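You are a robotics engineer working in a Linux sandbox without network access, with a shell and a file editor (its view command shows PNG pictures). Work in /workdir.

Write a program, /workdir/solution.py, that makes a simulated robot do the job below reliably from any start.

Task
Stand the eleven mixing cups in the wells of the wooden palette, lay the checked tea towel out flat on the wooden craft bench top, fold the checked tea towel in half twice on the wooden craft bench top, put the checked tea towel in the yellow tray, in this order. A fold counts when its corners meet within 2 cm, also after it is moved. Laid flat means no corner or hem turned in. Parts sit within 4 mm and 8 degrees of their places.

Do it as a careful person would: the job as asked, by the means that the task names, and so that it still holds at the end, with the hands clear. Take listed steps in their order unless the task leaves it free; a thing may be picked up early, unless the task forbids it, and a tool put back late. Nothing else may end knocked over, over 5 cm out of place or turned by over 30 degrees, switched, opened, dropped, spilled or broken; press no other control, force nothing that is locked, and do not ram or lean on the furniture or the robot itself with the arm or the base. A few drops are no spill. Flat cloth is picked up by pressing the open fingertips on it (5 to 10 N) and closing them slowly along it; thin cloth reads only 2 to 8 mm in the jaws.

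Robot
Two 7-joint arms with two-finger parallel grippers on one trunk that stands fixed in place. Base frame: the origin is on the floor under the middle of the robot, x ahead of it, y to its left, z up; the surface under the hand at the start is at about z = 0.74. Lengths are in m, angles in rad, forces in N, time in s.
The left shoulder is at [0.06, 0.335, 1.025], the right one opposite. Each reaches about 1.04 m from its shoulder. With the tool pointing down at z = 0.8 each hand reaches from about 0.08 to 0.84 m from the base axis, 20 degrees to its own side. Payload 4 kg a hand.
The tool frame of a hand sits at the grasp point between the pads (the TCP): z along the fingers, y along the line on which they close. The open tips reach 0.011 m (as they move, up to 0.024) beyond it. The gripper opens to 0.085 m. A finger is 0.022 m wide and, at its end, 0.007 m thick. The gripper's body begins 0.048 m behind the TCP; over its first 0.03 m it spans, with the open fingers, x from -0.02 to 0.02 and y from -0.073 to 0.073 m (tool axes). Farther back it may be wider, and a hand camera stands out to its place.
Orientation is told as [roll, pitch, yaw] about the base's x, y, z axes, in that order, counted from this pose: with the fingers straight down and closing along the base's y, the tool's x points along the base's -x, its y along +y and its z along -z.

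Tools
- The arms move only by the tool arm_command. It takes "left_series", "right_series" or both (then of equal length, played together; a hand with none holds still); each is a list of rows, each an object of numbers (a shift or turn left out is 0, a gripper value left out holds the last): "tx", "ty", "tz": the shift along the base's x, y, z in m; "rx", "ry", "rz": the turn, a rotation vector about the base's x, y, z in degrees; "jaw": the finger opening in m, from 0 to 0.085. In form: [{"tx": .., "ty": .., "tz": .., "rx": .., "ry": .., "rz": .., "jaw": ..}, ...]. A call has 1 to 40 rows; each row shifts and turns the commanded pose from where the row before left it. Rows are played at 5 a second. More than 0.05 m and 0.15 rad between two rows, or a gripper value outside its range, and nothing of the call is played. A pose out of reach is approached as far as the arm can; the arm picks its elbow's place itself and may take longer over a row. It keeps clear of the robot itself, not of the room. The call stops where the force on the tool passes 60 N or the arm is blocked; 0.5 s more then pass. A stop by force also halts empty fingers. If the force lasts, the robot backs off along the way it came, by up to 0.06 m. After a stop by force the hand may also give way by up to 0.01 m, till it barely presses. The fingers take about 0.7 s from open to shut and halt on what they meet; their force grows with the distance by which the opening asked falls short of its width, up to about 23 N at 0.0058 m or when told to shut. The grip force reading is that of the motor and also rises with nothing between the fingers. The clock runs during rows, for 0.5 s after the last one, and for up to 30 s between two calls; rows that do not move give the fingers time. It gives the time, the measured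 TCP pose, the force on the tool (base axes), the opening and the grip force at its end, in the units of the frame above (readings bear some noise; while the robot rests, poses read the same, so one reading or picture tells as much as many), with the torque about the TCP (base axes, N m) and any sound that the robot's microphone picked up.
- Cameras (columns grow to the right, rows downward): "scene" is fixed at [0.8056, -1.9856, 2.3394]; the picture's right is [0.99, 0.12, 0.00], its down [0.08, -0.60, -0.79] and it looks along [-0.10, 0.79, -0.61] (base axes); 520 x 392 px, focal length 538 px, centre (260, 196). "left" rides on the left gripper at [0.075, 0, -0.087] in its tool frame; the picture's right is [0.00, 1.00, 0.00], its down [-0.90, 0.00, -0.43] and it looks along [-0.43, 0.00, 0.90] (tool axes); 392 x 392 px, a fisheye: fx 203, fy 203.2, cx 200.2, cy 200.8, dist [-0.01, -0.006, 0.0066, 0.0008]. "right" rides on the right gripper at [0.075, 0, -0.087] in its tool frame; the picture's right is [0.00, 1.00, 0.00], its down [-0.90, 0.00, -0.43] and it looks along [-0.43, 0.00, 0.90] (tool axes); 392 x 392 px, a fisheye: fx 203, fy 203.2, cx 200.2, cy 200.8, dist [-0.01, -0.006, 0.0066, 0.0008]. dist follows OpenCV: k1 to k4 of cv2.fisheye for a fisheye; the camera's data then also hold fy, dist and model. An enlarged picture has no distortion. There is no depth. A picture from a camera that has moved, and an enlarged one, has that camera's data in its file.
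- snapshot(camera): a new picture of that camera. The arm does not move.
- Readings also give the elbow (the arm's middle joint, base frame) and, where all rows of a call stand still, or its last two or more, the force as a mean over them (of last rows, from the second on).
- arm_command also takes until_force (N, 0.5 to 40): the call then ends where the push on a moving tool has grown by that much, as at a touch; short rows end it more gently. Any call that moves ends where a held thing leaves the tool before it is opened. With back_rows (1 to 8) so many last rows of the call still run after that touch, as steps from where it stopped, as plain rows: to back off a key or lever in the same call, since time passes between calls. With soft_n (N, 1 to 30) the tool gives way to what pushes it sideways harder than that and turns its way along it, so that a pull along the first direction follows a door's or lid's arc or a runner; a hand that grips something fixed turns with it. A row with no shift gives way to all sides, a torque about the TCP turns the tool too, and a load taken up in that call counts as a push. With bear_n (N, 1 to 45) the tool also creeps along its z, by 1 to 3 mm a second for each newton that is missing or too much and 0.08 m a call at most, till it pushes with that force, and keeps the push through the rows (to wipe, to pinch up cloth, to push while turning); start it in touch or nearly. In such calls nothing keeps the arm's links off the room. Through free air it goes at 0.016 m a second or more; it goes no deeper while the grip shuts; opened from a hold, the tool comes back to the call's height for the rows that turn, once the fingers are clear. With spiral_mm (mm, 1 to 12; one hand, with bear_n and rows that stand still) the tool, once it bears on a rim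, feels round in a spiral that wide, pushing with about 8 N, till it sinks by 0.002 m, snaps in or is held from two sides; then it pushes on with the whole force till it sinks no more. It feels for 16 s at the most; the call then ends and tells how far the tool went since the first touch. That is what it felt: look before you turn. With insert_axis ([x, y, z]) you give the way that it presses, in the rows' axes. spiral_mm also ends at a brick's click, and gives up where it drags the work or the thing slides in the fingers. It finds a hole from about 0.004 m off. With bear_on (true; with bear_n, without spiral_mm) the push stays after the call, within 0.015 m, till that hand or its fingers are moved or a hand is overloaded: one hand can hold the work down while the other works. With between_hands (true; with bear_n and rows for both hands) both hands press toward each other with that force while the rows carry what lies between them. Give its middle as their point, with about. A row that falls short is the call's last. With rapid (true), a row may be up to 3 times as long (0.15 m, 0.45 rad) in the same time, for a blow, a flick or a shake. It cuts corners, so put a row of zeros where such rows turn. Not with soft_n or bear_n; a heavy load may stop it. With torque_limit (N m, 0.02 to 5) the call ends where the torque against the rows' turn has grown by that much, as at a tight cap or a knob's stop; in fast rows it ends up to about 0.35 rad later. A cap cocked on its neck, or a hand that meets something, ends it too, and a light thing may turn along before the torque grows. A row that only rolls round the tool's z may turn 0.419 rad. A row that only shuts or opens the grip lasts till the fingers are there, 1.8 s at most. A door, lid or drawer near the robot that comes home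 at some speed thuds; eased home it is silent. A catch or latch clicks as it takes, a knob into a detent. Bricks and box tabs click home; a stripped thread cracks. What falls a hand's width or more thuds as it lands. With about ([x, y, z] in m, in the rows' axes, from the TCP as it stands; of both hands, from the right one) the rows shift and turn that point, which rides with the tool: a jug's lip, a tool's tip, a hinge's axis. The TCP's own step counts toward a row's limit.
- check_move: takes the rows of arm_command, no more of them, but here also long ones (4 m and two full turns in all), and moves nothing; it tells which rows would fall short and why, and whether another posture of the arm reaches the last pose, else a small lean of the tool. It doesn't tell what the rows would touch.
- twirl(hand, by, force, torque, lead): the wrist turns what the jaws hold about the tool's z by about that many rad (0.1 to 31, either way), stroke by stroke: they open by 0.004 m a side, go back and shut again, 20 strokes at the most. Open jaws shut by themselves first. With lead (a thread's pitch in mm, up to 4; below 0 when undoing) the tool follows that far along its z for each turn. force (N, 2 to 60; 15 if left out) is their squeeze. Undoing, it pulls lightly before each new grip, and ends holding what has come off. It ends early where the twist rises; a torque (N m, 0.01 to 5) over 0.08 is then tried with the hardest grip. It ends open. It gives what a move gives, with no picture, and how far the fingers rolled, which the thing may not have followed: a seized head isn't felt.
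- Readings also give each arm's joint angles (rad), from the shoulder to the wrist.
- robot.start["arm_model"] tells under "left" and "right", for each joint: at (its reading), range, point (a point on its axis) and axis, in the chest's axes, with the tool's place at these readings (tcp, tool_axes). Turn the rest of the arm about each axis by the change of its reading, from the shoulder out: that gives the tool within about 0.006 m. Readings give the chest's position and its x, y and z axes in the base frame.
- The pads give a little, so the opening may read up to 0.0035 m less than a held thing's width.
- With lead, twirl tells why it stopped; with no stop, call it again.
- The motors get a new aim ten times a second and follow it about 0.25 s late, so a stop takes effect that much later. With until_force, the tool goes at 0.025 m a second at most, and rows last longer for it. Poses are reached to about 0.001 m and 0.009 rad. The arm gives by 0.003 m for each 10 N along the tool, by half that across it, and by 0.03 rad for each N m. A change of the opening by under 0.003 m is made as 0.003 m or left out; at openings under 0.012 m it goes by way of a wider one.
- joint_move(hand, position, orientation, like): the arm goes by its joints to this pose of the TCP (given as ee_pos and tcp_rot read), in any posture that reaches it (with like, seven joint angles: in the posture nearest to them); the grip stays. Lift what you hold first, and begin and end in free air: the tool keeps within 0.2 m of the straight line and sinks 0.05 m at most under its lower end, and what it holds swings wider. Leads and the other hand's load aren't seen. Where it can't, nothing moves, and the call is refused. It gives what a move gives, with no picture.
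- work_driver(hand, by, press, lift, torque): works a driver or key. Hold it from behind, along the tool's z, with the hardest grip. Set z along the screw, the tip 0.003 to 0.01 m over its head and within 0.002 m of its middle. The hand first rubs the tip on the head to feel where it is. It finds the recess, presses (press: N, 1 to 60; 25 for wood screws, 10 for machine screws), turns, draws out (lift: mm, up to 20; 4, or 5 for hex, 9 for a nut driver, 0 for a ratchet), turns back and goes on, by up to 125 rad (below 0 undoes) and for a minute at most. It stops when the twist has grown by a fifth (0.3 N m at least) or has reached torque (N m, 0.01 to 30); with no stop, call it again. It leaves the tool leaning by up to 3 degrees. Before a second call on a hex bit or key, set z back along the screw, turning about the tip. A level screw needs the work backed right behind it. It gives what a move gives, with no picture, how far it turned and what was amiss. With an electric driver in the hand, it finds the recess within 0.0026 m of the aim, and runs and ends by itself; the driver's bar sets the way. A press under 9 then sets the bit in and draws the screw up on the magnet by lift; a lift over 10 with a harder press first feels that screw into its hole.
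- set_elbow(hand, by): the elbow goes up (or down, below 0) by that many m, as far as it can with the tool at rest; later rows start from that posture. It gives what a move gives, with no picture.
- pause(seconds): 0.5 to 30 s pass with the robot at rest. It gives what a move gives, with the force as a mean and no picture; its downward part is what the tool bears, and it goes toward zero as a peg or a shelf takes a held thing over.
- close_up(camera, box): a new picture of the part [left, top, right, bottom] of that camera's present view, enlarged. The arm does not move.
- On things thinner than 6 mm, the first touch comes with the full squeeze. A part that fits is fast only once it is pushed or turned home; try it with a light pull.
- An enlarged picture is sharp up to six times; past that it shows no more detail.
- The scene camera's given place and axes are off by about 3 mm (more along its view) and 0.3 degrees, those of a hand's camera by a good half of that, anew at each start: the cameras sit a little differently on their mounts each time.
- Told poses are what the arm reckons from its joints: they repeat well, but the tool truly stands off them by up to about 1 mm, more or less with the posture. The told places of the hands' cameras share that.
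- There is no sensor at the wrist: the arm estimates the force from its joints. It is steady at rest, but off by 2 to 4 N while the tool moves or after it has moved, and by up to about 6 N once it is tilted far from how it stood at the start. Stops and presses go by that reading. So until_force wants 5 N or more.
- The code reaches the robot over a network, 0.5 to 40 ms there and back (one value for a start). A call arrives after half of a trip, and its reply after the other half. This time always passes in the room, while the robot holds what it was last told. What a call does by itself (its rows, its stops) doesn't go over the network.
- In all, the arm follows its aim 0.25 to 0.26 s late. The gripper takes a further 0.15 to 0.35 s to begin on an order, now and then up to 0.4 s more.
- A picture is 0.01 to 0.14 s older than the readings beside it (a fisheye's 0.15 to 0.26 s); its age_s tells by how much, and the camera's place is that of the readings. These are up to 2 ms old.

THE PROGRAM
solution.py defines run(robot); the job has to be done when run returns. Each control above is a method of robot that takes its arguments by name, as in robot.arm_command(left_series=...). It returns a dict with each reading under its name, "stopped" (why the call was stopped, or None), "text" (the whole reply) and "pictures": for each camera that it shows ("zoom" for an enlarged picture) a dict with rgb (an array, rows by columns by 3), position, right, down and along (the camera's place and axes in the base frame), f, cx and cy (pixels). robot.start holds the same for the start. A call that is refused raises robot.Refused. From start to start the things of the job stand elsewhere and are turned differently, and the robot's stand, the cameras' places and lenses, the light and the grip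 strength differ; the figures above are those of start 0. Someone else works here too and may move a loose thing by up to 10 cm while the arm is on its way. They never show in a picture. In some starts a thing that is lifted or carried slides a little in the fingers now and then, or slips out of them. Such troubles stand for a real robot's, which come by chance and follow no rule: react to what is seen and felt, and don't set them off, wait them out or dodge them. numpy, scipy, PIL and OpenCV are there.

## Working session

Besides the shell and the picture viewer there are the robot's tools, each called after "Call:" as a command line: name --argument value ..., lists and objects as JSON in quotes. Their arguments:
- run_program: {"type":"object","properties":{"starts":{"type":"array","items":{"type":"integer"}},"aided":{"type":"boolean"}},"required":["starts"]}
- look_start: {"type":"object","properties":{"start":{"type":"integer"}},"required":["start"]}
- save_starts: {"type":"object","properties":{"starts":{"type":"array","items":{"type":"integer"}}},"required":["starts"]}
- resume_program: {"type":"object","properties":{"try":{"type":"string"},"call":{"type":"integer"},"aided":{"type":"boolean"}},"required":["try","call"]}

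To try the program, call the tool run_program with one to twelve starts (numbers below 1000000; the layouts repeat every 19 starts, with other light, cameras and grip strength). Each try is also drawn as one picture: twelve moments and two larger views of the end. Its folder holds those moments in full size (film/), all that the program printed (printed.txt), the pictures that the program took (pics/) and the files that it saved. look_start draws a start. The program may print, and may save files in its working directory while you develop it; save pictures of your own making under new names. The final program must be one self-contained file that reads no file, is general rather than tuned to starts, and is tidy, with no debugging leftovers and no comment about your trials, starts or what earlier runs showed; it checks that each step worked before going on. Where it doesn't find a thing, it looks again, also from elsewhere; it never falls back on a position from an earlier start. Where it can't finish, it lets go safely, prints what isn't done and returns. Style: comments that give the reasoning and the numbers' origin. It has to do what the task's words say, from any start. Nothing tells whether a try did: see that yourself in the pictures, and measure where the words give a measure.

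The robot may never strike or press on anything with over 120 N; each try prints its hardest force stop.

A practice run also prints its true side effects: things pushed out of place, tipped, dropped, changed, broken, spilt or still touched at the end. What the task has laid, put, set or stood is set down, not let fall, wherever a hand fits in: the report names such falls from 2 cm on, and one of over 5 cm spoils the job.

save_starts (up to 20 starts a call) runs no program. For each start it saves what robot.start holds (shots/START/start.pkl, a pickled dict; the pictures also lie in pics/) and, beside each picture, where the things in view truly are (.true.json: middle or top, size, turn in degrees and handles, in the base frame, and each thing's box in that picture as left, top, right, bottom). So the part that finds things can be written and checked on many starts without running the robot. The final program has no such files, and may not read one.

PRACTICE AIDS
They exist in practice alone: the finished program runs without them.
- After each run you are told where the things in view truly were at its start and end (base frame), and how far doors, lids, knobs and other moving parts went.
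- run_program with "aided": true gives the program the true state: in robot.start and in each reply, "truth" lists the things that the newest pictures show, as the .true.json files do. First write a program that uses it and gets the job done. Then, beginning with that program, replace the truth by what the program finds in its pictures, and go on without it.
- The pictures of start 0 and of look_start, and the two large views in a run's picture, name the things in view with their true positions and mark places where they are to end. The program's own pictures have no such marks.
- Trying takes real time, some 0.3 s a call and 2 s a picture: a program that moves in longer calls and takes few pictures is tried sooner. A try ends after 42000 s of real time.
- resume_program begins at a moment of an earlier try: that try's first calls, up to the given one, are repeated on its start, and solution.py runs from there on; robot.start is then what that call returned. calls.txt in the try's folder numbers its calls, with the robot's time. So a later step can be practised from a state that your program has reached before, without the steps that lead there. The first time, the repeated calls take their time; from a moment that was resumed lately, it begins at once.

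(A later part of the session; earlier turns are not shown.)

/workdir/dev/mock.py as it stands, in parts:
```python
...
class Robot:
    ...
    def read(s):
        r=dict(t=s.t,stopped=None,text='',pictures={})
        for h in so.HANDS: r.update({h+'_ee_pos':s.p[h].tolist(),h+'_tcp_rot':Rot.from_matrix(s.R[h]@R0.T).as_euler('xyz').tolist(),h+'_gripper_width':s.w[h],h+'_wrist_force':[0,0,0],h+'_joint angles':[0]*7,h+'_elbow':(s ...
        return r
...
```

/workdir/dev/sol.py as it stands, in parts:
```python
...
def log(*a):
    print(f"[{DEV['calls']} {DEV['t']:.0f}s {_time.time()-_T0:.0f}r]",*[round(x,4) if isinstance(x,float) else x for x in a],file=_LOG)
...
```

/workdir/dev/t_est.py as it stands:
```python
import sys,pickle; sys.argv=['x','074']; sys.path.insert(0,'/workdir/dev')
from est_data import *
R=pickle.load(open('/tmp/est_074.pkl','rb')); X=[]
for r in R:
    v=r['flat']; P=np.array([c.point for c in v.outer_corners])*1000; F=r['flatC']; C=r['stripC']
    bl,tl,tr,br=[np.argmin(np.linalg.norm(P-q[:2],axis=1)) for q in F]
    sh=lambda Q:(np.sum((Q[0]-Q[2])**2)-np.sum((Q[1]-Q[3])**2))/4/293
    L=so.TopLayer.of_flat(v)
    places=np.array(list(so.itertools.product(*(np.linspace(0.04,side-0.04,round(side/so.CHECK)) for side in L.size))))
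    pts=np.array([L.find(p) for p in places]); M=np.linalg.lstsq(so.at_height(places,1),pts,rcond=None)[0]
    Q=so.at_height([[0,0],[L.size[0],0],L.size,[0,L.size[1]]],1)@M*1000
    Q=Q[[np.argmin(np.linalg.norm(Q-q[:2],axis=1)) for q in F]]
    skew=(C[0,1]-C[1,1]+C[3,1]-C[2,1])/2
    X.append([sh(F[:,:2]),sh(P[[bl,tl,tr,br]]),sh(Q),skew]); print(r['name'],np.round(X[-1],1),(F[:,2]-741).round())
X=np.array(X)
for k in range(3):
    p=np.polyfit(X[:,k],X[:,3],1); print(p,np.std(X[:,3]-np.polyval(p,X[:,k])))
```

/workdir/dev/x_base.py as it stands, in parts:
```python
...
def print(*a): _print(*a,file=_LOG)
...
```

```bash
cd /workdir; python3 dev/folds.py 074 | cut -c1-220 | head -90
```

```text
703  348 -90  hang L( -2   5 -2) R(-16  -8  0) | low-top L( -2   1 -1) R( -8  -8 -2) longer 0.2 leftward 2.9
          packet  394 gap  15 est 10.7  1st( -2  -4  7) 2nd( -7 -13  4) 4th( -7  -6  0)  [0.0027, 0.0024] 
          tray    439 gap  18 est 13.2  1st(  0   8  5) 2nd( -9  -7  4) 4th( -2   1 -2) 0.04 
703  801 1 [- hang L( -2 -20  1) R(-21 -20 -10) | low-top L( -4 -15 -2) R( -5 -23 -7) 
703  857 1 [  hang L(-11  -7  2) R(-10 -13 -8) | low-top L( -5  -4 -4) R(  0 -15 -12) longer -2.7 leftward 7.4
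          packet  902 gap  37 est 19.0  1st( -7  -9 -6) 2nd(-17 -32 -9) 4th( -3 -11 -9)  [0.0027, 0.0024] 
704  516 90 [ hang L(-30  -5 -2) R(-47   3 -6) | low-top L(-10  -1 -11) R( -8  -2 -2) longer -0.6 leftward 5.3
          packet  562 gap  24 est 18.4  1st(  3  -4 16) 2nd(  0 -21  0) 4th( -7  -4 -2)  [0.0029, 0.0024] 
704  694 -90  hang L(  5 -12  2) R( 15   0  1) | low-top L(  6 -10 -3) R(  6   2  1) longer 1.0 leftward -2.2
          packet  740 gap  14 est 11.0  1st( -3  -8  7) 2nd( -1  -8  8) 4th(  4   2  1)  [0.0029, 0.0024] 
          tray    785 gap  16 est  9.1  1st( -6  -7 12) 2nd(  0   1  6) 4th(  3   1  1) 0.03 
704 1087 90 [ hang L(-24 -31 -13) R(-49 -29 17) | low-top L(  6 -24 -5) R(-27 -27 -7) 
704 1222 -89  hang L(-29 -25 -12) R( -7 -13  0) | low-top L(-10 -32 -7) R(-12 -18 -7) longer -1.6 leftward 16.5
705  455 0 [- hang L( -1   7 -4) R( -5   9  1) | low-top L( -5   9  0) R( -2   4 -2) longer -1.7 leftward -2.2
          packet  500 gap  18 est 11.5  1st( -9  -9  4) 2nd( -9 -11  2) 4th( -1   5 -1)  [0.0024, 0.0024] 
          tray    545 gap  13 est  3.3  1st( -1  -1  4) 2nd( -8  -6  3) 4th( -2   4 -2) 0.03 
706  644 -90  hang L( 22 -12  5) R( 51 -22  3) | low-top L(  7 -16 -1) R( 34 -42  0) longer -1.5 leftward -13.4
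          packet  691 gap  53 est 22.2  1st( 32 -34  9) 2nd( 30 -42 10) 4th( 35 -39  0)  [0.0029, 0.0024] ['  !! check_move  left hand would fall short: row 5 (row 5: t', 'TROUBLE the corners of the folded towel do not m
706 1015 -90  hang L(-11  10 -5) R(-50  28  5) | low-top L( -4  12 -1) R(-20  19 -8) longer 0.6 leftward -6.3
          packet 1061 gap  27 est 12.0  1st( -8   1 10) 2nd( -9   1  8) 4th(-17  20 -6)  [0.0029, 0.0024] 
          tray   1106 gap  13 est  9.2  1st(  0   9  9) 2nd( -6   1 10) 4th( -3   5 -2) 0.03 
707  425 3 [1 hang L(-24   0 -7) R(-34  10 -6) | low-top L( -6   2 -11) R( -5   3 -3) longer -0.7 leftward -2.4
          packet  471 gap  12 est  8.1  1st( -8   5  7) 2nd( -5   0  2) 4th( -5   1 -1)  [0.0027, 0.002] ['  !! arm_command stopped in row 1 (left hand): the held thin', 'TROUBLE stopped in row 1 (left hand): the held th
          tray    507 gap  28 est 23.5  1st(  0  28  5) 2nd(  2  23  1) 4th( -5   1 -1) 0.04 
707 953 no strip ['TROUBLE the two hands find no room on the towel']
707 978 no strip ['TROUBLE the two hands find no room on the towel']
707 989 no strip ['TROUBLE the two hands find no room on the towel']
707 1000 no strip ['TROUBLE the two hands find no room on the towel']
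707 1011 no strip ['TROUBLE the two hands find no room on the towel']
707 1022 no strip ['TROUBLE the two hands find no room on the towel']
707 1033 no strip ['TROUBLE the two hands find no room on the towel']
707 1044 no strip ['TROUBLE the two hands find no room on the towel']
707 1055 no strip ['TROUBLE the two hands find no room on the towel']
708  363 89 [ hang L(-21  -4  1) R(-33  -8  1) | low-top L(-10   2 -4) R(-16  -5 -13) longer -0.1 leftward 3.7
          packet  409 gap  85 est 28.7  1st(-17  58  9) 2nd(-41  67 13) 4th(-15 -10 -12)  [0.0023, 0.0023] 
708  548 -90  hang L( 14 -14  6) R( 17 -28 -4) | low-top L(  8 -17 -5) R( 18 -30  0) 
708  747 -89  hang L(-11 -10  5) R( 25  -6 -4) | low-top L(  1 -16 -5) R( 24 -19  0) longer -1.1 leftward -10.9
          packet  793 gap  34 est 18.7  1st( 13 -28 14) 2nd( 10 -23 14) 4th( 26 -16  2)  [0.0029, 0.0023] 
709  403 -3 [ hang L(  8  -7  2) R(  9  -9  0) | low-top L(  9  -8 -1) R(  7  -6  2) longer 0.3 leftward -9.0
          packet  449 gap  24 est 25.5  1st( -8 -20  2) 2nd(-12 -19  4) 4th(  7  -5  2)  [0.0024, 0.0021] 
710  491 -89  hang L( -7  -1 -2) R( -6   1  1) | low-top L(-11   3 -1) R(-12   2 -1) longer 0.0 leftward -5.6
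          packet  537 gap  15 est 21.2  1st(-11  -4  9) 2nd(-10  -9  1) 4th(-12   2 -1)  [0.0025, 0.002] 
710  623 90 [ hang L(-20  -4 -5) R(-27 -13 11) | low-top L( -2  -2 -9) R(-20  -9  2) longer 0.5 leftward 9.9
          packet  669 gap  29 est 22.9  1st(  5   1  7) 2nd( -6 -25  0) 4th(-20 -10  0)  [0.0025, 0.0025] 
710  810 -89  hang L(-11  23 -4) R(  6  14 -6) | low-top L(-17  28 -4) R( -3  19  0) 
710  869 -3 [ hang L( -8  14 -3) R(-24  14 -3) | low-top L( -6  15 -3) R( -4  11 -1) longer -3.4 leftward -9.7
          packet  915 gap  13 est 16.3  1st( -6  -1  6) 2nd( -7  -4  2) 4th( -6   9 -1)  [0.0027, 0.002] 
          tray    960 gap  11 est 15.8  1st( -3  -1  5) 2nd( -5  -3  1) 4th( -8   7 -1) 0.04 
711  369 90 [ hang L(-10  -3  1) R(-25  11 -4) | low-top L(-10   2 -2) R( -7   5 -2) longer 1.2 leftward -2.3
          packet  415 gap  19 est 29.2  1st( -3  -6  2) 2nd(  0 -14 -3) 4th( -6   4 -3)  [0.0022, 0.0019] 
711  854 2 [- hang L(-17  -7 -1) R(-20  -8 -2) | low-top L( -6  -3 -1) R( -9 -11 -12) longer 1.1 leftward 4.4
          packet  900 gap  19 est 14.4  1st( -1  -6  3) 2nd( -3 -19 -2) 4th(-10  -9 -8)  [0.0022, 0.0019] 
          tray    945 gap  17 est 15.5  1st(  0   4 -1) 2nd(  0 -13 -3) 4th( -3  -6 -11) 0.03 
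712  419 -90  hang L(-35   9  0) R(-15   6 -5) | low-top L(-14  13 -13) R( -5  10 -1) longer -0.4 leftward -10.0
          packet  466 gap  17 est 18.7  1st(-12  -1 10) 2nd( -4   1  1) 4th( -6  10 -2)  [0.0027, 0.0023] ['  !! check_move  left hand would fall short: row 5 (row 5: t', 'TROUBLE the corners of the folded towel do not m
712  627 -90  hang L(-22   2 -6) R( -5  -7 -3) | low-top L( -9   8 -15) R( -7  -2  0) longer 0.7 leftward -2.8
          packet  673 gap  25 est 24.7  1st(-14 -17  9) 2nd( -9 -23  0) 4th( -6  -3  0)  [0.0027, 0.0023] 
712 1031 -90  hang L(-40 -11 -1) R(-25   3 -5) | low-top L(-15 -16 -14) R( -2  -3  0) longer -0.1 leftward 5.5
          packet 1077 gap  34 est 24.8  1st( -6 -13 15) 2nd(-15 -30  1) 4th( -7  -6  0)  [0.003, 0.0023] 
713  395 -90  hang L( -6 -12  1) R(  6  -9  1) | low-top L( 12 -13 -5) R(  6 -11  0) longer -0.2 leftward -17.4
          packet  440 gap  13 est  9.0  1st(  7  -6  3) 2nd(  2  -9  3) 4th(  5 -12  1)  [0.0028, 0.0024] 
          tray    485 gap  15 est 11.0  1st( 10  11  2) 2nd( 10   9  4) 4th(  8  -4  1) 0.04 
713  676 1 [- hang L( -7  11  0) R( -2  12 -3) | low-top L(-10  11 -2) R( -6   9 -1) longer -0.3 leftward -9.3
          packet  721 gap  17 est 15.4  1st(-10  -6  4) 2nd( -6  -6  0) 4th( -6   9 -2)  [0.0028, 0.0024] 
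          tray    766 gap   9 est  5.3  1st( -7   2  5) 2nd( -5   2  2) 4th( -6   3 -1) 0.03 
713 1099 -89  hang L(-13   2 -1) R(  1   8  0) | low-top L(-10   3 -3) R( -6   5  0) longer 1.1 leftward -4.4
          packet 1144 gap  15 est 14.3  1st( -6  -4 10) 2nd( -5 -10  1) 4th( -7   5 -1)  [0.0028, 0.0024] 
          tray   1189 gap  22 est 16.8  1st(  5  16  6) 2nd( -3  -4  2) 4th( -6   2 -1) 0.04 
714  411 1 [- hang L( -4   1 -4) R(-19   2 -9) | low-top L( -4   2 -1) R( -1   0 -13) longer -0.6 leftward 0.7
          packet  457 gap  14 est  8.9  1st(  0  -9  1) 2nd( -4 -13 -2) 4th( -3   0 -2)  [0.0029, 0.0025] 
          tray    502 gap  16 est 13.4  1st(  2   8  4) 2nd( -4  -7  3) 4th( -2   0 -2) 0.04 
```

```bash
cd /workdir; ls -la /tmp/est_074.pkl; python3 dev/t_est.py; cat dev/t_f1map.py; cat dev/y12.py; cat dev/e23.py
```

```text
-rw-r--r-- 1 agent agent 345565330 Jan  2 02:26 /tmp/est_074.pkl
703@348 [-2.2 -0.5 -3.5 -3.5] [0. 0. 1. 0.]
703@801 [-19.9 -13.  -17.2 -19. ] [0. 2. 7. 1.]
703@857 [-13.4  -7.4  -9.4  -9.5] [ 0.  6. 11.  0.]
704@516 [-8.5 -3.2 -8.7 -1.5] [9. 8. 1. 0.]
704@694 [-2.5 -3.  -3.4  4. ] [0. 0. 0. 4.]
704@1087 [ -9.8  -4.  -10.3 -25.5] [10.  2.  3.  7.]
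704@1222 [-12.4  -2.8  -3.  -25. ] [12.  6. 11.  0.]
705@455 [3.5 3.2 4.9 6.5] [0. 0. 1. 0.]
706@644 [13.9 11.  11.2 29. ] [ 1.  0.  0. 14.]
706@1015 [14.2  6.4  7.3 15.5] [ 0.  1.  2. 13.]
707@425 [-4.1 -8.9 -4.4  2.5] [ 0. 11.  1.  8.]
708@363 [-2.  -4.  -2.7 -1.5] [0. 3. 5. 5.]
708@548 [19.8 16.  22.4 23.5] [ 0.  0.  0. 12.]
708@747 [ 9.1  3.3  1.  17.5] [ 0.  0.  0. 16.]
709@403 [10.7  8.7 13.8  7. ] [0. 0. 0. 0.]
710@491 [ 1.2  2.4 -3.8  2.5] [4. 0. 0. 0.]
710@623 [-0.7 -2.9 -0.3 -5.5] [ 0. 10.  0.  0.]
710@810 [20.4 23.  26.1 23.5] [0. 3. 0. 2.]
710@869 [13.1 12.4 18.4 13. ] [0. 5. 0. 3.]
711@369 [-1.9 -1.3  6.4  3.5] [1. 0. 0. 0.]
711@854 [-3.2 -2.7 -4.8 -7. ] [0. 2. 9. 7.]
712@419 [ 3.5  0.9 10.  11.5] [7. 8. 0. 0.]
712@627 [-4.4 -6.7 -6.7  3. ] [7. 9. 0. 1.]
712@1031 [-12.5  -6.6  -9.4  -9.5] [12.  9.  0.  5.]
713@395 [ -6.8  -7.2  -9.1 -12. ] [0. 0. 0. 0.]
713@676 [ 5.7  6.  10.5 10. ] [0. 1. 0. 1.]
713@1099 [-1.1 -0.9 -1.9  4. ] [0. 4. 0. 0.]
714@411 [-2.4  0.4 -1.3  1. ] [0. 0. 8. 1.]
[1.1966 1.7641] 5.926777101195858
[1.3124 1.213 ] 8.391869623304771
[1.0258 0.8978] 8.056164823373722
import sys; sys.path.insert(0,'/workdir/dev'); import numpy as np, sol as so
so.log=lambda *a:None
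class Stop(Exception): pass
def plan(cx,cy,ang,edge=0.28,right=None):
    right=cy-0.235 if right is None else right
    lane=so.Lane(edge,right,so.Rectangle(np.array([0.55,right+0.62]),0.,so.TRAY_SIZE))
    H=so.ClothHands.__new__(so.ClothHands); H.lane=lane; H.held={}
    class A:
        def can_move(s,p): return True
    H.arms=A()
    def pinch(g): raise Stop(g)
    H.pinch=pinch
    class S: pass
    s=S(); s.axes=np.array([so.direction(ang),so.direction(ang+90)]); c=np.array([cx,cy])
    s.find=lambda p: c+(np.array(p)-[so.TOWEL_LENGTH/2,so.TOWEL_WIDTH/2])@s.axes
    s.view=S(); s.view.box=so.Rectangle(c,ang,(0.39,0.29))
    try: so.fold_once(H,s)
    except Stop as e:
        g=e.args[0]; near=min(g,key=lambda q:q.point[0])
        return '%s%+03d%+03d%s'%(near.hand[0],g[0].lean,g[1].lean,'s' if abs(so.wrap(g[0].heading-g[1].heading))<90 else ' ')
    except so.Trouble: return '  ----  '
if __name__=='__main__':
  for edge in (0.25,0.35):
    for ang in (84,88,92,96,0,5,-5):
        for dx in (-0.02,0,0.02):
            cx=max(edge+0.025,0.36)+(0.0244+0.146 if ang>45 else 0.195)+dx
            print(edge,'%3d'%ang,'%.3f'%cx,' '.join(plan(cx,cy,ang,edge) for cy in np.arange(-0.14,0.08,0.02)))
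# resume harness: finds the board and the tray anew
def setup(robot):
    global _T0
    _T0=_time.time()
    eyes=Eyes(Arms(robot)); arms=eyes.arms
    for h in HANDS[::-1]: arms.go_home(h); eyes.balance(h)
    arms.move({"left": resting_pose("left")}, rapid=True)
    board,view=find_board(eyes)
    job=TowelJob(eyes,board,near_edge(view),set()); DEV['arms']=arms
    return job
def run(robot):
    import traceback
    try: experiment(setup(robot))
    except Exception: log('CRASH',traceback.format_exc()[-700:])
def true_shear():
    C=np.array(true_thing('tea towel')['own_corners'])*1000
    return round((np.sum((C[0]-C[2])**2)-np.sum((C[1]-C[3])**2))/4/293,1),(C[:,2]-741).round()
def shear(view):
    P=np.array([c.point for c in view.outer_corners])
    return (np.sum((P[0]-P[2])**2)-np.sum((P[1]-P[3])**2))/4/TOWEL_WIDTH
def pull(hands,corners,by,body):
    arms=hands.arms; corners=sorted(corners,key=lambda c:-c.point[1])
    out=unit(corners[0].point-corners[1].point)
    if body:
        grips=[Grip(h,c.point+0.07*c.inward,direction(bearing(out)+90),np.zeros(2),0.03) for h,c in zip(HANDS,corners)]
    else:
        grips=[Grip(h,c.point+0.032*c.inward,direction(bearing(c.inward)+90),np.zeros(2),0.0,travel=-0.024*c.inward) for h,c in zip(HANDS,corners)]
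    if not hands.can_pinch(grips): return log('cannot')
    hands.approach(grips)
    if not body: arms.move({g.hand:shifted(arms.aim[g.hand],*g.travel) for g in grips},step=0.006)
    arms.set_jaws(HANDS,*[grips[0].opening]*4,bear_n=9)
    if by:
        arms.move({h:[shifted(arms.aim[h],*(SIDE[h]*by/2*out))]*3 for h in HANDS},step=0.002,bear_n=9)
    log('pulled',body,by,[arms.force(h) for h in HANDS])
    arms.shift(HANDS,z=0.08)
def look(hands,tag):
    v=hands.look(); log('#',tag,'shear seen %.1f'%(1000*shear(v)),'true',true_shear()); return v
def short(v):
    C=v.outer_corners
    return (C[1],C[3]) if shear(v)>0 else (C[0],C[2])
def experiment(job):
    hands=job.hands; v=look(hands,'start')
    pull(hands,short(v),0,False); v=look(hands,'pressed')
    for extra in (0.003,0.008,0.014):
        if abs(shear(v))<0.003: break
        pull(hands,short(v),0.5*abs(shear(v))+extra,BODY); v=look(hands,'pulled')
    carry=hands.carry
    def c2(ridge,stations):
        carry(ridge,stations)
        if stations[-1][1]>0.1:
            for h in HANDS: hand_shot(hands.arms,h,'hang',(60,60,340,340))
    hands.carry=c2
    strip=fold_once(hands,TopLayer.of_flat(v))
    hands.look(strip_place(hands.lane)+(0.1,0),0.33,CLOTH_Z+LAYER)
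BODY=START==708
```

```bash
cd /workdir; grep -v "ELBOW\|elbow" runs/074_start704/log.txt | sed -n '/CUPS/,$p' | cut -c1-250 | head -90; cat dev/t_over.py | head -30
```

```text
[250 322s 353r] CUPS 11 True 0.001 [0.769] 0
[254 330s 359r] yellow tray Rectangle(centre=array([0.5427, 0.1423]), angle=-0.4151763916015625, size=(0.26650390625, 0.2200377197265625))
[257 333s 362r] yellow tray Rectangle(centre=array([0.5423, 0.1411]), angle=-0.6160659790039062, size=(0.26693618774414063, 0.21750357055664063))
[261 337s 365r] yellow tray Rectangle(centre=array([0.5431, 0.1408]), angle=-0.6227645874023438, size=(0.2676037292480469, 0.21797624206542968))
[264 340s 368r] follow tray [-0.001   0.0004  0.2184]
[273 351s 379r] yellow tray Rectangle(centre=array([0.5431, 0.3601]), angle=0.0, size=(0.2685, 0.2175))
[280 355s 385r] look [([0.789, -0.207], 0, 0.41)] hems []
[280 355s 385r]   TRUE  [[0.622, -0.179, 0.741], [0.564, -0.06, 0.741], [0.603, -0.065, 0.759], [0.772, -0.184, 0.741]] 0.29 0.791
[280 355s 385r] == unravel 0
[285 366s 417r] pinched [('right', array([ 0.709, -0.166]), 0.0, array([-0.3, -0.6,  8.5]), 0.7662)]
[285 366s 417r] TROUBLE the right hand holds no cloth
[294 373s 435r] look [([0.794, -0.208], 0, 0.35)] hems []
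[294 373s 435r]   TRUE  [[0.623, -0.179, 0.741], [0.564, -0.06, 0.741], [0.602, -0.064, 0.759], [0.786, -0.194, 0.741]] 0.3 0.791
[294 373s 435r] == unravel 1
[299 385s 472r] pinched [('right', array([ 0.713, -0.168]), 0.0, array([ 1.5, -1. ,  8.5]), 0.7669)]
[299 385s 472r] TROUBLE the right hand holds no cloth
[308 392s 491r] look [([0.8, -0.205], 0, 0.37)] hems []
[308 392s 491r]   TRUE  [[0.625, -0.175, 0.741], [0.564, -0.06, 0.741], [0.6, -0.065, 0.758], [0.793, -0.188, 0.741]] 0.3 0.79
[308 392s 491r] == unravel 2
[309 392s 491r]   !! check_move  left hand would fall short: row 2, 3 (row 2: the arm would meet the other arm; short by 0.167 m and 0.279 rad; no clear posture reaches the last pose from here; it does with the tool turned by [-0.262
[314 405s 538r] pinched [('right', array([ 0.6348, -0.1169]), 0.0035, array([1.2, 0. , 8.7]), 0.7679)]
[315 406s 543r]   lifted [0.0032]
[316 411s 571r]   TRUE hang [[0.788, 0.087, 0.853], [0.776, 0.101, 1.174], [0.729, 0.061, 1.198], [0.719, 0.183, 0.885]] 0.11 1.26
[324 419s 618r] look [([0.5, 0.026], 2, 0.22), ([0.649, -0.132], 1, 0.38)] hems []
[324 419s 618r]   TRUE  [[0.643, -0.11, 0.741], [0.447, -0.278, 0.839], [0.38, -0.273, 0.843], [0.509, -0.003, 0.741]] 0.43 0.901
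[328 434s 696r] pinched [('left', array([ 0.5887, -0.1234]), 0.0048, array([ 1.1, -2.2,  9. ]), 0.7664)]
[329 435s 705r]   lifted [0.0029]
[331 441s 743r]   !! arm_command stopped in row 7 (left hand): the force on the tool changed by as much as was asked; the commanded pose now li
[331 441s 743r]   stretched 0.2966 [-0.3 -4.4 -0.3] [ 0.3  5.1 -0.7]
[331 441s 743r]   TRUE  [[0.329, 0.168, 1.095], [0.36, -0.199, 1.079], [0.349, -0.166, 1.126], [0.33, 0.13, 0.942]] 0.19 1.16
[332 445s 785r]   TRUE laid [[0.687, 0.17, 0.742], [0.677, -0.184, 0.742], [0.67, -0.218, 0.75], [0.501, 0.129, 0.741]] 0.51 0.787
[341 451s 800r] look [([0.498, 0.131], 1, 0.06), ([0.654, -0.221], 0, 0.29), ([0.729, 0.17], 1, 0.39)] hems [7.9, 4.5]
[341 451s 800r]   TRUE  [[0.683, 0.176, 0.743], [0.68, -0.185, 0.741], [0.657, -0.223, 0.743], [0.501, 0.129, 0.741]] 0.56 0.779
[342 451s 801r] == by hem 0.296 -1 [(0.04, 0.052), (0.055, 0.0)]
[345 461s 858r] pinched [('left', array([0.5372, 0.1036]), 0.0024, array([-3.4, -0.8,  9.6]), 0.7656), ('right', array([ 0.6587, -0.1712]), 0.0072, array([ 1.6, -0.1,  9.9]), 0.7686)]
[346 463s 872r]   lifted [0.0024, 0.0029]
[348 469s 929r]   !! arm_command stopped in row 6 (left hand): the force on the tool changed by as much as was asked; the commanded pose now li
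[348 469s 929r]   stretched 0.3114 [-0.6 -2.1 -1.6] [1.3 1.2 0.4]
[348 469s 929r]   TRUE  [[0.853, 0.092, 0.882], [0.884, -0.231, 0.973], [0.83, -0.258, 1.119], [0.835, 0.129, 1.107]] 0.12 1.151
[349 474s 978r]   TRUE laid [[0.629, 0.114, 0.741], [0.541, -0.25, 0.741], [0.37, -0.255, 0.759], [0.366, 0.127, 0.746]] 0.78 0.777
[358 480s 1001r] look [([0.627, 0.115], 2, 0.07), ([0.357, 0.139], 2, 0.24), ([0.535, -0.264], 1, 0.32)] hems [5.5, 7.5]
[358 480s 1001r]   TRUE  [[0.629, 0.114, 0.741], [0.541, -0.25, 0.741], [0.368, -0.256, 0.741], [0.372, 0.129, 0.741]] 0.79 0.775
[359 480s 1001r] == smooth 7.5 [0.0608 0.    ]
[363 487s 1031r] slid [array([-1.8,  2.2,  7.9]), array([-0.5,  1.9,  6.5])]
[371 492s 1042r] look [([0.692, 0.114], 2, 0.07), ([0.4, 0.109], 1, 0.11), ([0.412, -0.28], 0, 0.18), ([0.659, -0.274], 1, 0.36)] hems [4.5, 8.0, 8.0, 6.0, 7.5, 6.0]
[371 492s 1042r]   TRUE  [[0.694, 0.114, 0.741], [0.664, -0.26, 0.741], [0.416, -0.279, 0.743], [0.402, 0.106, 0.741]] 0.94 0.756
[372 492s 1042r] == by hem 0.312 -1 [(0.04, 0.052), (0.04, 0.052)]
[375 501s 1062r] pinched [('left', array([0.4318, 0.0748]), 0.0051, array([-3.4, -1.3,  8. ]), 0.7656), ('right', array([ 0.4406, -0.2414]), 0.0045, array([-1.6, -0.7,  8.7]), 0.766)]
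[376 503s 1069r]   lifted [0.0024, 0.0024]
[378 512s 1139r]   TRUE laid [[0.607, 0.145, 0.741], [0.588, -0.236, 0.741], [0.369, -0.247, 0.741], [0.368, 0.13, 0.741]] 0.84 0.764
[387 519s 1163r] look [([0.605, 0.145], 2, 0.07), ([0.36, -0.25], 0, 0.21), ([0.585, -0.251], 1, 0.3), ([0.36, 0.138], 1, 0.38)] hems [5.0, 7.5]
[387 519s 1163r]   TRUE  [[0.607, 0.145, 0.741], [0.588, -0.236, 0.741], [0.362, -0.252, 0.742], [0.36, 0.139, 0.741]] 0.88 0.77
[388 519s 1164r] == smooth 7.5 [0.0822 0.    ]
[392 527s 1195r] slid [array([-1.6,  1.9,  6.6]), array([-1.2,  3.1,  7.6])]
[400 532s 1207r] look [([0.689, 0.146], 2, 0.07), ([0.395, 0.139], 1, 0.09), ([0.402, -0.254], 0, 0.15), ([0.668, -0.249], 1, 0.32)] hems [5.5, 8.0, 8.0, 6.0, 7.5, 6.0]
[400 532s 1207r]   TRUE  [[0.691, 0.145, 0.741], [0.672, -0.235, 0.741], [0.405, -0.252, 0.741], [0.397, 0.136, 0.741]] 0.98 0.749
[400 532s 1207r] sides 1.0127 [0.2665 0.2937 0.3929 0.3952] [0.15, 0.32, 0.07, 0.09]
[403 532s 1208r] == smooth 7.5 [0.06 0.  ]
[407 540s 1231r] slid [array([-3. ,  1.8,  6.2]), array([-1.7,  2.6,  7.3])]
[415 545s 1243r] look [([0.748, 0.146], 2, 0.08), ([0.456, 0.142], 1, 0.08), ([0.46, -0.251], 0, 0.12), ([0.729, -0.247], 1, 0.31)] hems [8.0, 5.5, 8.0, 7.5, 6.0, 6.0]
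[415 545s 1243r]   TRUE  [[0.751, 0.146, 0.741], [0.732, -0.233, 0.741], [0.463, -0.25, 0.741], [0.458, 0.139, 0.741]] 1.0 0.748
[415 545s 1243r] sides 1.0111 [0.2695 0.2917 0.3933 0.3941] [0.12, 0.31, 0.08, 0.08]
[416 545s 1243r] == by hem 0.319 1 [(0.04, 0.052), (0.04, 0.052)]
[419 554s 1273r] pinched [('left', array([0.4878, 0.1075]), 0.0048, array([-3.5, -0.4,  9.2]), 0.7656), ('right', array([ 0.491 , -0.2153]), 0.0051, array([-3. ,  1.4,  9.3]), 0.766)]
[420 555s 1282r]   lifted [0.0024, 0.0024]
[422 560s 1314r] == edge
[425 572s 1396r]   TRUE laid [[0.488, 0.15, 0.746], [0.497, -0.237, 0.752], [0.681, -0.246, 0.747], [0.706, 0.135, 0.743]] 0.79 0.767
[434 579s 1418r] look [([0.486, 0.151], 2, 0.08), ([0.485, -0.245], 1, 0.2), ([0.72, 0.141], 1, 0.37)] hems [4.0, 8.0, 4.5, 8.0]
[434 579s 1418r]   TRUE  [[0.488, 0.15, 0.746], [0.497, -0.237, 0.752], [0.663, -0.246, 0.745], [0.714, 0.137, 0.743]] 0.81 0.767
[435 579s 1418r] == smooth 8.0 [-0.0909 -0.0114]
[439 587s 1445r] slid [array([1.5, 1.4, 5.3]), array([2. , 2.6, 5. ])]
[447 591s 1458r] look [([0.397, 0.139], 2, 0.08), ([0.397, -0.256], 1, 0.17), ([0.632, 0.134], 1, 0.42)] hems [4.0, 8.0, 8.0, 4.5]
[447 591s 1458r]   TRUE  [[0.4, 0.138, 0.746], [0.411, -0.248, 0.752], [0.582, -0.254, 0.745], [0.628, 0.128, 0.743]] 0.82 0.767
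[448 591s 1458r] == by hem 0.32 -1 [(0.04, 0.052), (0.04, 0.052)]
[451 599s 1493r] pinched [('left', array([0.429 , 0.1042]), 0.0029, array([-3.4, -0.9,  9. ]), 0.7656), ('right', array([ 0.4267, -0.2194]), 0.0024, array([-3.3,  0.7,  9.3]), 0.7659)]
[452 600s 1501r]   lifted [0.0019, 0.0024]
[454 610s 1596r]   TRUE laid [[0.37, 0.131, 0.754], [0.371, -0.246, 0.751], [0.606, -0.257, 0.741], [0.601, 0.138, 0.742]] 0.83 0.757
[463 616s 1615r] look [([0.604, -0.256], 0, 0.06), ([0.6, 0.139], 1, 0.07)] hems [5.0, 8.0, 8.0, 4.5]
[463 616s 1615r]   TRUE  [[0.336, 0.135, 0.746], [0.365, -0.249, 0.752], [0.606, -0.257, 0.741], [0.601, 0.138, 0.742]] 0.9 0.757
[464 616s 1615r] == smooth 8.0 [0.0836 0.0053]
[468 623s 1631r] slid [array([-3.2, -1.5,  6.9]), array([-1. , -0.3,  7.2])]
[476 628s 1640r] look [([0.687, 0.144], 1, 0.07), ([0.69, -0.252], 0, 0.07), ([0.403, -0.253], 1, 0.12), ([0.398, 0.139], 2, 0.2)] hems [8.0, 6.0, 6.0, 8.0, 6.0, 8.0, 8.0, 6.0]
[476 628s 1640r]   TRUE  [[0.399, 0.138, 0.749], [0.414, -0.246, 0.753], [0.691, -0.253, 0.741], [0.687, 0.142, 0.742]] 0.97 0.753
[476 628s 1640r] == press [ 0.4033 -0.2532]
[482 636s 1658r] pressed [0.2 1.2 5.8] [ 0.4097 -0.2471  0.7421]
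[490 640s 1667r] look [([0.687, 0.143], 1, 0.07), ([0.69, -0.252], 0, 0.07), ([0.403, -0.254], 1, 0.1), ([0.398, 0.139], 2, 0.2)] hems [8.0, 6.0, 6.0, 8.0, 6.0, 8.0, 8.0, 6.0]
[490 640s 1667r]   TRUE  [[0.399, 0.138, 0.749], [0.408, -0.25, 0.75], [0.691, -0.253, 0.741], [0.687, 0.142, 0.742]] 0.97 0.75
[490 640s 1667r] sides 1.0085 [0.2873 0.2891 0.3925 0.3956] [0.1, 0.07, 0.07, 0.2]
[491 640s 1669r] == smooth 8.0 [0.06   0.0012]
[495 648s 1685r] slid [array([-2.3, -2.7,  6.3]), array([-0.1, -0.9,  7.3])]
import sys; sys.argv=['x',sys.argv[1]]; sys.path.insert(0,'/workdir/dev')
from folds import *
for a in A:
    if 'ov' not in a: continue
    L=open(a['dir']+'/log.txt').read().splitlines()
    l=next(l for l in L if '== fold 2' in l and int(l[1:].split()[0])>a['call'])
    v=np.array(re.findall(r'-?\d\.\d*',l.split('fold 2')[1]),float).reshape(4,2)*1000
    F=np.array(re.findall(r'-?\d+\.\d*',a['ov'].split('] [')[1]),float)
    print(a['start'],a['call'],'Lx %.0f Rx %.0f  dx near %.0f far %.0f'%(v[1,0]-v[0,0],v[3,0]-v[2,0],v[2,0]-v[0,0],v[3,0]-v[1,0]),'w near %.0f far %.0f'%(v[0,1]-v[2,1],v[1,1]-v[3,1]),'F',F[[0,3]],F[[1,4]],F[[2,5]])
print()
for a in A:
    if 'over' not in a: continue
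    L=open(a['dir']+'/log.txt').read().splitlines()
    l=next(l for l in L if '== fold 2' in l and int(l[1:].split()[0])>a['call'])
    v=np.array(re.findall(r'-?\d\.\d*',l.split('fold 2')[1]),float).reshape(4,2)*1000
    C=a['res'][0][1]; l,r=order(C); l=l[np.argsort(-a['gripped'][l,2])]
    P=[x for x in a['res'] if 'share 0.2' in x[2] or 'share 0.3' in x[2]][0][1]
    f=lambda V,o:' '.join('(%3d %3d %2d)'%tuple(np.round(q-[*o,741])) for q in V)
    print(a['start'],'%4d'%a['call'],'strip',f(C[l],v[1]),'grip',f(a['gripped'][l],v[1]),'over',f(a['over'][l],v[3]),'end',f(P[l],v[3]),'low',f(P[r],v[3]),a['ov'][8:24])
```

```bash
cd /workdir; cat > dev/t_tips.py <<'E'
import sys,re,glob,numpy as np
def TRUE(l):
    return np.array(eval(re.search(r'\[\[.*\]\]',l).group(0)))*1000
for run in sys.argv[1:]:
  for d in sorted(glob.glob(f'/workdir/runs/{run}_start*')):
    L=open(d+'/log.txt').read().splitlines()
    out=[]; prev=None; ops=[]; grips=None; first=True
    for i,l in enumerate(L):
        if '] look' in l and i+1<len(L) and 'TRUE' in L[i+1]:
            C=TRUE(L[i+1]); sh=float(L[i+1].split()[-2])
            D=np.linalg.norm(C[:,None,:2]-C[:,:2],axis=-1)
            shear=(D[0,2]**2-D[1,3]**2)/4/293
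            held=''
            if grips is not None and prev is not None:
                held=''.join(str(int(np.argmin(np.linalg.norm(prev[:,:2]-g,axis=1)))) for g in grips)
            out.append(f"{'+'.join(ops)}{held}>{sh:.2f}"+(f"({' '.join('%d'%z for z in C[:,2]-741)}|{shear:.0f})" if sh>0.9 else ''))
            prev=C; ops=[]; grips=None
        m=re.search(r'== (by hem|smooth|edge|press|unravel|short|fold 1)',l)
        if m:
            ops.append({'by hem':'H','smooth':'s','edge':'E','press':'p','unravel':'U','short':'S','fold 1':'FOLD'}[m.group(1)])
            if m.group(1)=='by hem' and '(0.04, 0.052), (0.04, 0.052)' not in l: ops[-1]='h'
            if ops[-1]=='FOLD': out.append('FOLD'); break
        if 'pinched' in l and ops and ops[-1] in 'Hh':
            grips=np.array([[float(a),float(b)] for a,b in re.findall(r"', array\(\[\s*(-?[\d.]+)\s*,\s*(-?[\d.]+)\s*\]\)",l)])*1000
    print(d[-3:],' '.join(out))
E
python3 dev/t_tips.py 074 061 036
```

```text
703 >0.30 U>0.31 U>0.31 >0.54 H10>0.84 s>1.00(1 0 0 0|-2) FOLD
704 >0.29 U>0.30 U>0.30 U>0.43 >0.56 h31>0.79 s>0.94(0 0 2 0|25) H32>0.88 s>0.98(0 0 0 0|22) s>1.00(0 0 0 0|22) H+E32>0.81 s>0.82 H01>0.90 s>0.97(8 12 0 1|11) p>0.97(8 9 0 1|6) s>0.98(8 9 0 1|5) s>0.98(8 9 0 1|8) FOLD
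705 >0.28 U>0.26 >0.46 h03>0.82 s>0.95(0 0 0 0|40) H12>0.87 s>0.97(1 0 0 0|39) s>0.98(1 0 0 0|38) H32>0.86 s>1.00(0 2 0 0|35) s>0.98(0 0 0 0|33) H+E30>0.91(0 0 0 0|10) s>1.00(1 0 0 0|4) FOLD
706 >0.31 U>0.21 S>0.27 U>0.26 >0.32 U>0.26 >0.30 U>0.25 S>0.29 U>0.37 >0.45 H32>0.59 h01>0.33 U>0.36 >0.56 h23>0.73 s>0.88 H30>0.85 s>0.98(4 0 4 5|32) H+E32>0.81 s>0.97(5 0 10 11|12) s>0.97(4 0 7 11|17) H+E01>0.84 s>0.86 H32>0.84 s>0.98(0 14 1 0|14) FOLD
707 >0.31 U>0.32 U>0.32 U>0.33 >0.55 U>0.26 >0.43 h21>0.84 s>0.96(1 8 0 11|-4) FOLD
708 >0.28 U>0.23 >0.43 U>0.35 >0.56 h10>0.82 s>0.94(5 10 0 0|12) H23>0.87 s>0.96(5 5 3 0|2) FOLD
709 >0.29 U>0.31 >0.60 H32>0.55 H32>0.53 h32>0.70 H03>0.87 s>0.98(0 0 0 0|11) FOLD
710 >0.30 U>0.22 S>0.31 U>0.37 >0.46 U>0.34 >0.56 H10>0.83 s>0.96(6 0 0 1|36) s>0.97(5 0 0 1|25) H+E23>0.90 s>0.99(4 0 0 0|1) FOLD
711 >0.32 U>0.28 >0.47 h10>0.45 U>0.43 U>0.25 >0.56 H23>0.90 s>1.00(0 0 0 1|2) FOLD
712 >0.32 U>0.34 >0.53 U>0.41 >0.55 H21>0.77 h01>0.89 s>0.91(0 0 2 9|15) H32>0.84 s>1.00(0 0 7 10|10) p>1.00(0 0 7 8|3) FOLD
713 >0.32 U>0.23 U>0.30 >0.46 H10>0.62 U>0.29 >0.72 s>0.93(0 0 0 0|23) H23>0.86 s>0.98(0 0 0 0|7) FOLD
714 >0.31 U>0.31 >0.49 h10>0.59 s>0.74 h10>0.66 s>0.77 H23>0.68 s>0.84 H03>0.91(0 0 11 0|3) s>0.99(0 0 8 1|-2) FOLD
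614 >0.29 U>0.32 >0.51 H32>0.82 s>0.98(0 0 0 0|12) >0.83 >0.83 FOLD
619 >0.31 U>0.33 U>0.23 >0.52 H10>0.89 s>0.97(0 2 0 0|-5) >0.97(0 2 0 0|-6) >0.97(0 2 0 0|-6) FOLD
666 >0.29 U>0.30 U>0.31 U>0.17 S>0.21 U>0.31 >0.55 h10>0.81 s>0.98(0 0 7 0|14) >0.96(2 0 8 0|15) >0.96(2 0 8 0|15) FOLD
667 >0.28 U>0.33 >0.56 H10>0.55 U>0.35 >0.51 h10>0.50 U>0.31 >0.55 h10>0.79 s>0.92(1 0 0 0|37) H23>0.88 s>0.98(2 12 0 0|14) s>0.98(2 12 0 0|13) H+E23>0.88 s>1.00(2 14 0 0|11) p>1.00(2 12 0 0|5) >0.98(2 11 0 0|6) >0.98(2 11 0 0|6) FOLD
669 >0.31 U>0.32 U>0.24 >0.51 h10>0.74 s>0.83 H03>0.88 s>0.99(1 5 0 0|0) >0.98(1 4 0 0|1) >0.98(1 4 0 0|1) FOLD
670 >0.28 U>0.28 >0.55 H32>0.86 s>0.98(3 0 5 0|7) >0.95(0 0 5 0|7) >0.95(0 0 5 0|7) FOLD
671 >0.29 U>0.30 >0.61 H32>0.81 s>0.99(3 10 0 0|19) p+p>0.99(0 9 0 0|12) >0.96(1 9 0 0|13) >0.95(6 9 0 0|9) FOLD
673 >0.32 U>0.34 U>0.34 U>0.18 S>0.21 U>0.34 >0.54 h10>0.72 s>0.91(2 3 2 0|69) H23>0.87 s>0.95(0 3 8 12|17) >0.92(0 3 8 12|17) >0.92(0 3 8 12|17) FOLD
674 >0.32 U>0.28 >0.55 h10>0.98(9 11 0 4|1) s>0.99(7 9 0 4|-1) >0.98(8 11 0 4|3) >0.98(8 11 0 4|3) FOLD
676 >0.31 U>0.31 >0.49 h10>0.87 s>0.93(0 0 0 15|22) H23>0.85 s>0.97(0 0 0 16|9) >0.97(0 0 0 16|12) >0.97(0 0 0 16|12) FOLD
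681 >0.31 U>0.31 U>0.31 U>0.41 >0.52 H32>0.91(4 0 0 0|17) s>0.98(4 0 0 0|12) >0.91(4 0 0 0|10) >0.91(4 0 0 0|10) FOLD
683 >0.28 U>0.28 U>0.38 >0.51 h10>0.73 H30>0.91(4 0 0 0|-10) s>0.97(5 0 0 0|-5) >0.97(5 0 0 0|-1) >0.97(5 0 0 0|-1) FOLD
646 >0.30 U>0.32 U>0.32 U>0.18 S>0.21 U+S>0.25 U>0.27 >0.50 U>0.36 >0.49 U>0.29 >0.29 U>0.24 >0.33 U>0.33 >0.42 h32>0.90 s>0.98(3 15 2 0|20) s>0.98(3 15 2 0|21) H+E01>0.86
648 >0.28 U>0.31 >0.47 h20>0.56 H03>0.74 h32>0.86 s>0.98(3 0 7 0|4) s>1.00(3 0 8 0|3) H+E01>0.86 s>1.00(11 0 6 0|-4) FOLD
649 >0.31 U>0.24 >0.46 h10>0.82 s>0.89 H23>0.89 s>0.99(0 0 1 3|1) FOLD
653 >0.30 U>0.27 >0.50 H03>0.84 s>0.91(0 0 0 0|44) H01>0.82 s>1.00(0 6 0 0|2) FOLD
654 >0.32 U>0.29 >0.52 h10>0.76 s>0.98(0 0 8 2|9) s>1.00(0 0 8 3|13) s>0.97(0 0 8 2|7) FOLD
656 >0.32 U>0.27 >0.49 h10>0.81 s>0.97(0 0 0 0|-2) s>0.99(0 1 0 0|-3) s>1.00(0 0 0 0|-0) FOLD
657 >0.31 U>0.26 >0.51 H10>0.86 s>0.98(0 5 0 2|-2) FOLD
658 >0.28 U>0.27 >0.52 h10>0.85 s>0.97(4 1 0 1|4) s>0.99(4 8 0 1|-3) s>1.00(4 3 0 1|-1) FOLD
659 >0.30 U>0.31 >0.50 h10>0.86 s>0.99(0 2 0 7|-5) FOLD
661 >0.31 U>0.33 U>0.35 >0.54 h10>0.85 s>0.95(0 4 0 0|-6) H23>0.91(0 3 0 0|-9) s>0.99(0 0 0 0|-5) FOLD
662 >0.31 U>0.29 >0.48 H10>0.83 s>1.00(0 0 0 0|-4) FOLD
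663 >0.35 U>0.35 U>0.35 U>0.40 >0.55 H02>0.80 s>0.93(0 0 0 1|93) H32>0.87 s>0.98(0 0 0 0|5) s>0.99(0 0 0 0|6) H+E32>0.86 s>0.97(0 0 0 0|5) p>0.97(0 0 0 0|2) FOLD
```

```bash
cd /workdir; for s in runs/075_start*; do echo $s; grep -n "# \|pulled\|TRUE" $s/log.txt | cut -c1-200; done; ls runs/075_start708 | head -40
```

```text
runs/075_start708
7:[24 775s 37r]   TRUE  [[0.387, -0.255, 0.741], [0.384, 0.135, 0.741], [0.678, 0.148, 0.741], [0.67, -0.242, 0.753]] 0.96 0.753
8:[24 775s 37r] # start shear seen 16.3 true (19.6, array([ 0.,  0.,  0., 12.]))
9:[29 784s 65r] pulled False 0 [array([-0.4,  1.2,  9.6]), array([-2.4, -1.8,  8.3])]
11:[37 791s 81r]   TRUE  [[0.387, -0.255, 0.741], [0.384, 0.135, 0.741], [0.678, 0.148, 0.741], [0.67, -0.242, 0.752]] 0.96 0.752
12:[37 791s 81r] # pressed shear seen 16.3 true (19.7, array([ 0.,  0.,  0., 11.]))
13:[42 798s 104r] pulled True 0.0112 [array([ 2.4, -1.8,  7.7]), array([-2.6,  2.7,  8.5])]
15:[50 803s 116r]   TRUE  [[0.387, -0.255, 0.741], [0.383, 0.136, 0.741], [0.678, 0.148, 0.741], [0.673, -0.244, 0.752]] 0.97 0.752
16:[50 803s 116r] # pulled shear seen 12.3 true (15.8, array([ 0.,  0.,  0., 11.]))
17:[55 812s 147r] pulled True 0.0141 [array([ 1.8, -1. ,  8.7]), array([-1. ,  2.5,  9.2])]
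19:[63 816s 157r]   TRUE  [[0.387, -0.254, 0.741], [0.382, 0.139, 0.741], [0.677, 0.147, 0.741], [0.676, -0.245, 0.753]] 0.98 0.753
20:[63 816s 157r] # pulled shear seen 6.5 true (9.3, array([ 0.,  0.,  0., 12.]))
21:[68 824s 187r] pulled True 0.0172 [array([ 0.4, -0.5, 10.6]), array([-2.5,  1.5,  9.6])]
23:[76 829s 199r]   TRUE  [[0.39, -0.25, 0.741], [0.381, 0.139, 0.741], [0.674, 0.144, 0.741], [0.679, -0.247, 0.753]] 0.96 0.753
24:[76 829s 199r] # pulled shear seen -4.9 true (-1.8, array([ 0.,  0.,  0., 12.]))
30:[82 855s 368r]   TRUE carried [[0.694, 0.119, 0.786], [0.701, 0.097, 0.775], [0.696, -0.181, 0.772], [0.673, -0.16, 0.774]] 0.11 0.971
32:[85 860s 405r]   TRUE carried [[0.557, 0.12, 0.746], [0.578, 0.109, 0.741], [0.583, -0.186, 0.741], [0.564, -0.158, 0.741]] 0.49 0.774
34:[94 866s 421r]   TRUE  [[0.557, 0.12, 0.746], [0.578, 0.109, 0.741], [0.583, -0.186, 0.741], [0.564, -0.158, 0.741]] 0.51 0.766
calls.txt
d001_towel.pkl
d002_towel.pkl
d003_towel.pkl
d004_towel.pkl
d005_towel.pkl
d008_towel.pkl
film
film.png
log.txt
pics
printed.txt
solution.py
v001_towel_24.jpg
v002_towel_37.jpg
v003_towel_50.jpg
v004_towel_63.jpg
v005_towel_76.jpg
v006_hang_83.jpg
v007_hang_84.jpg
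v008_towel_94.jpg
```

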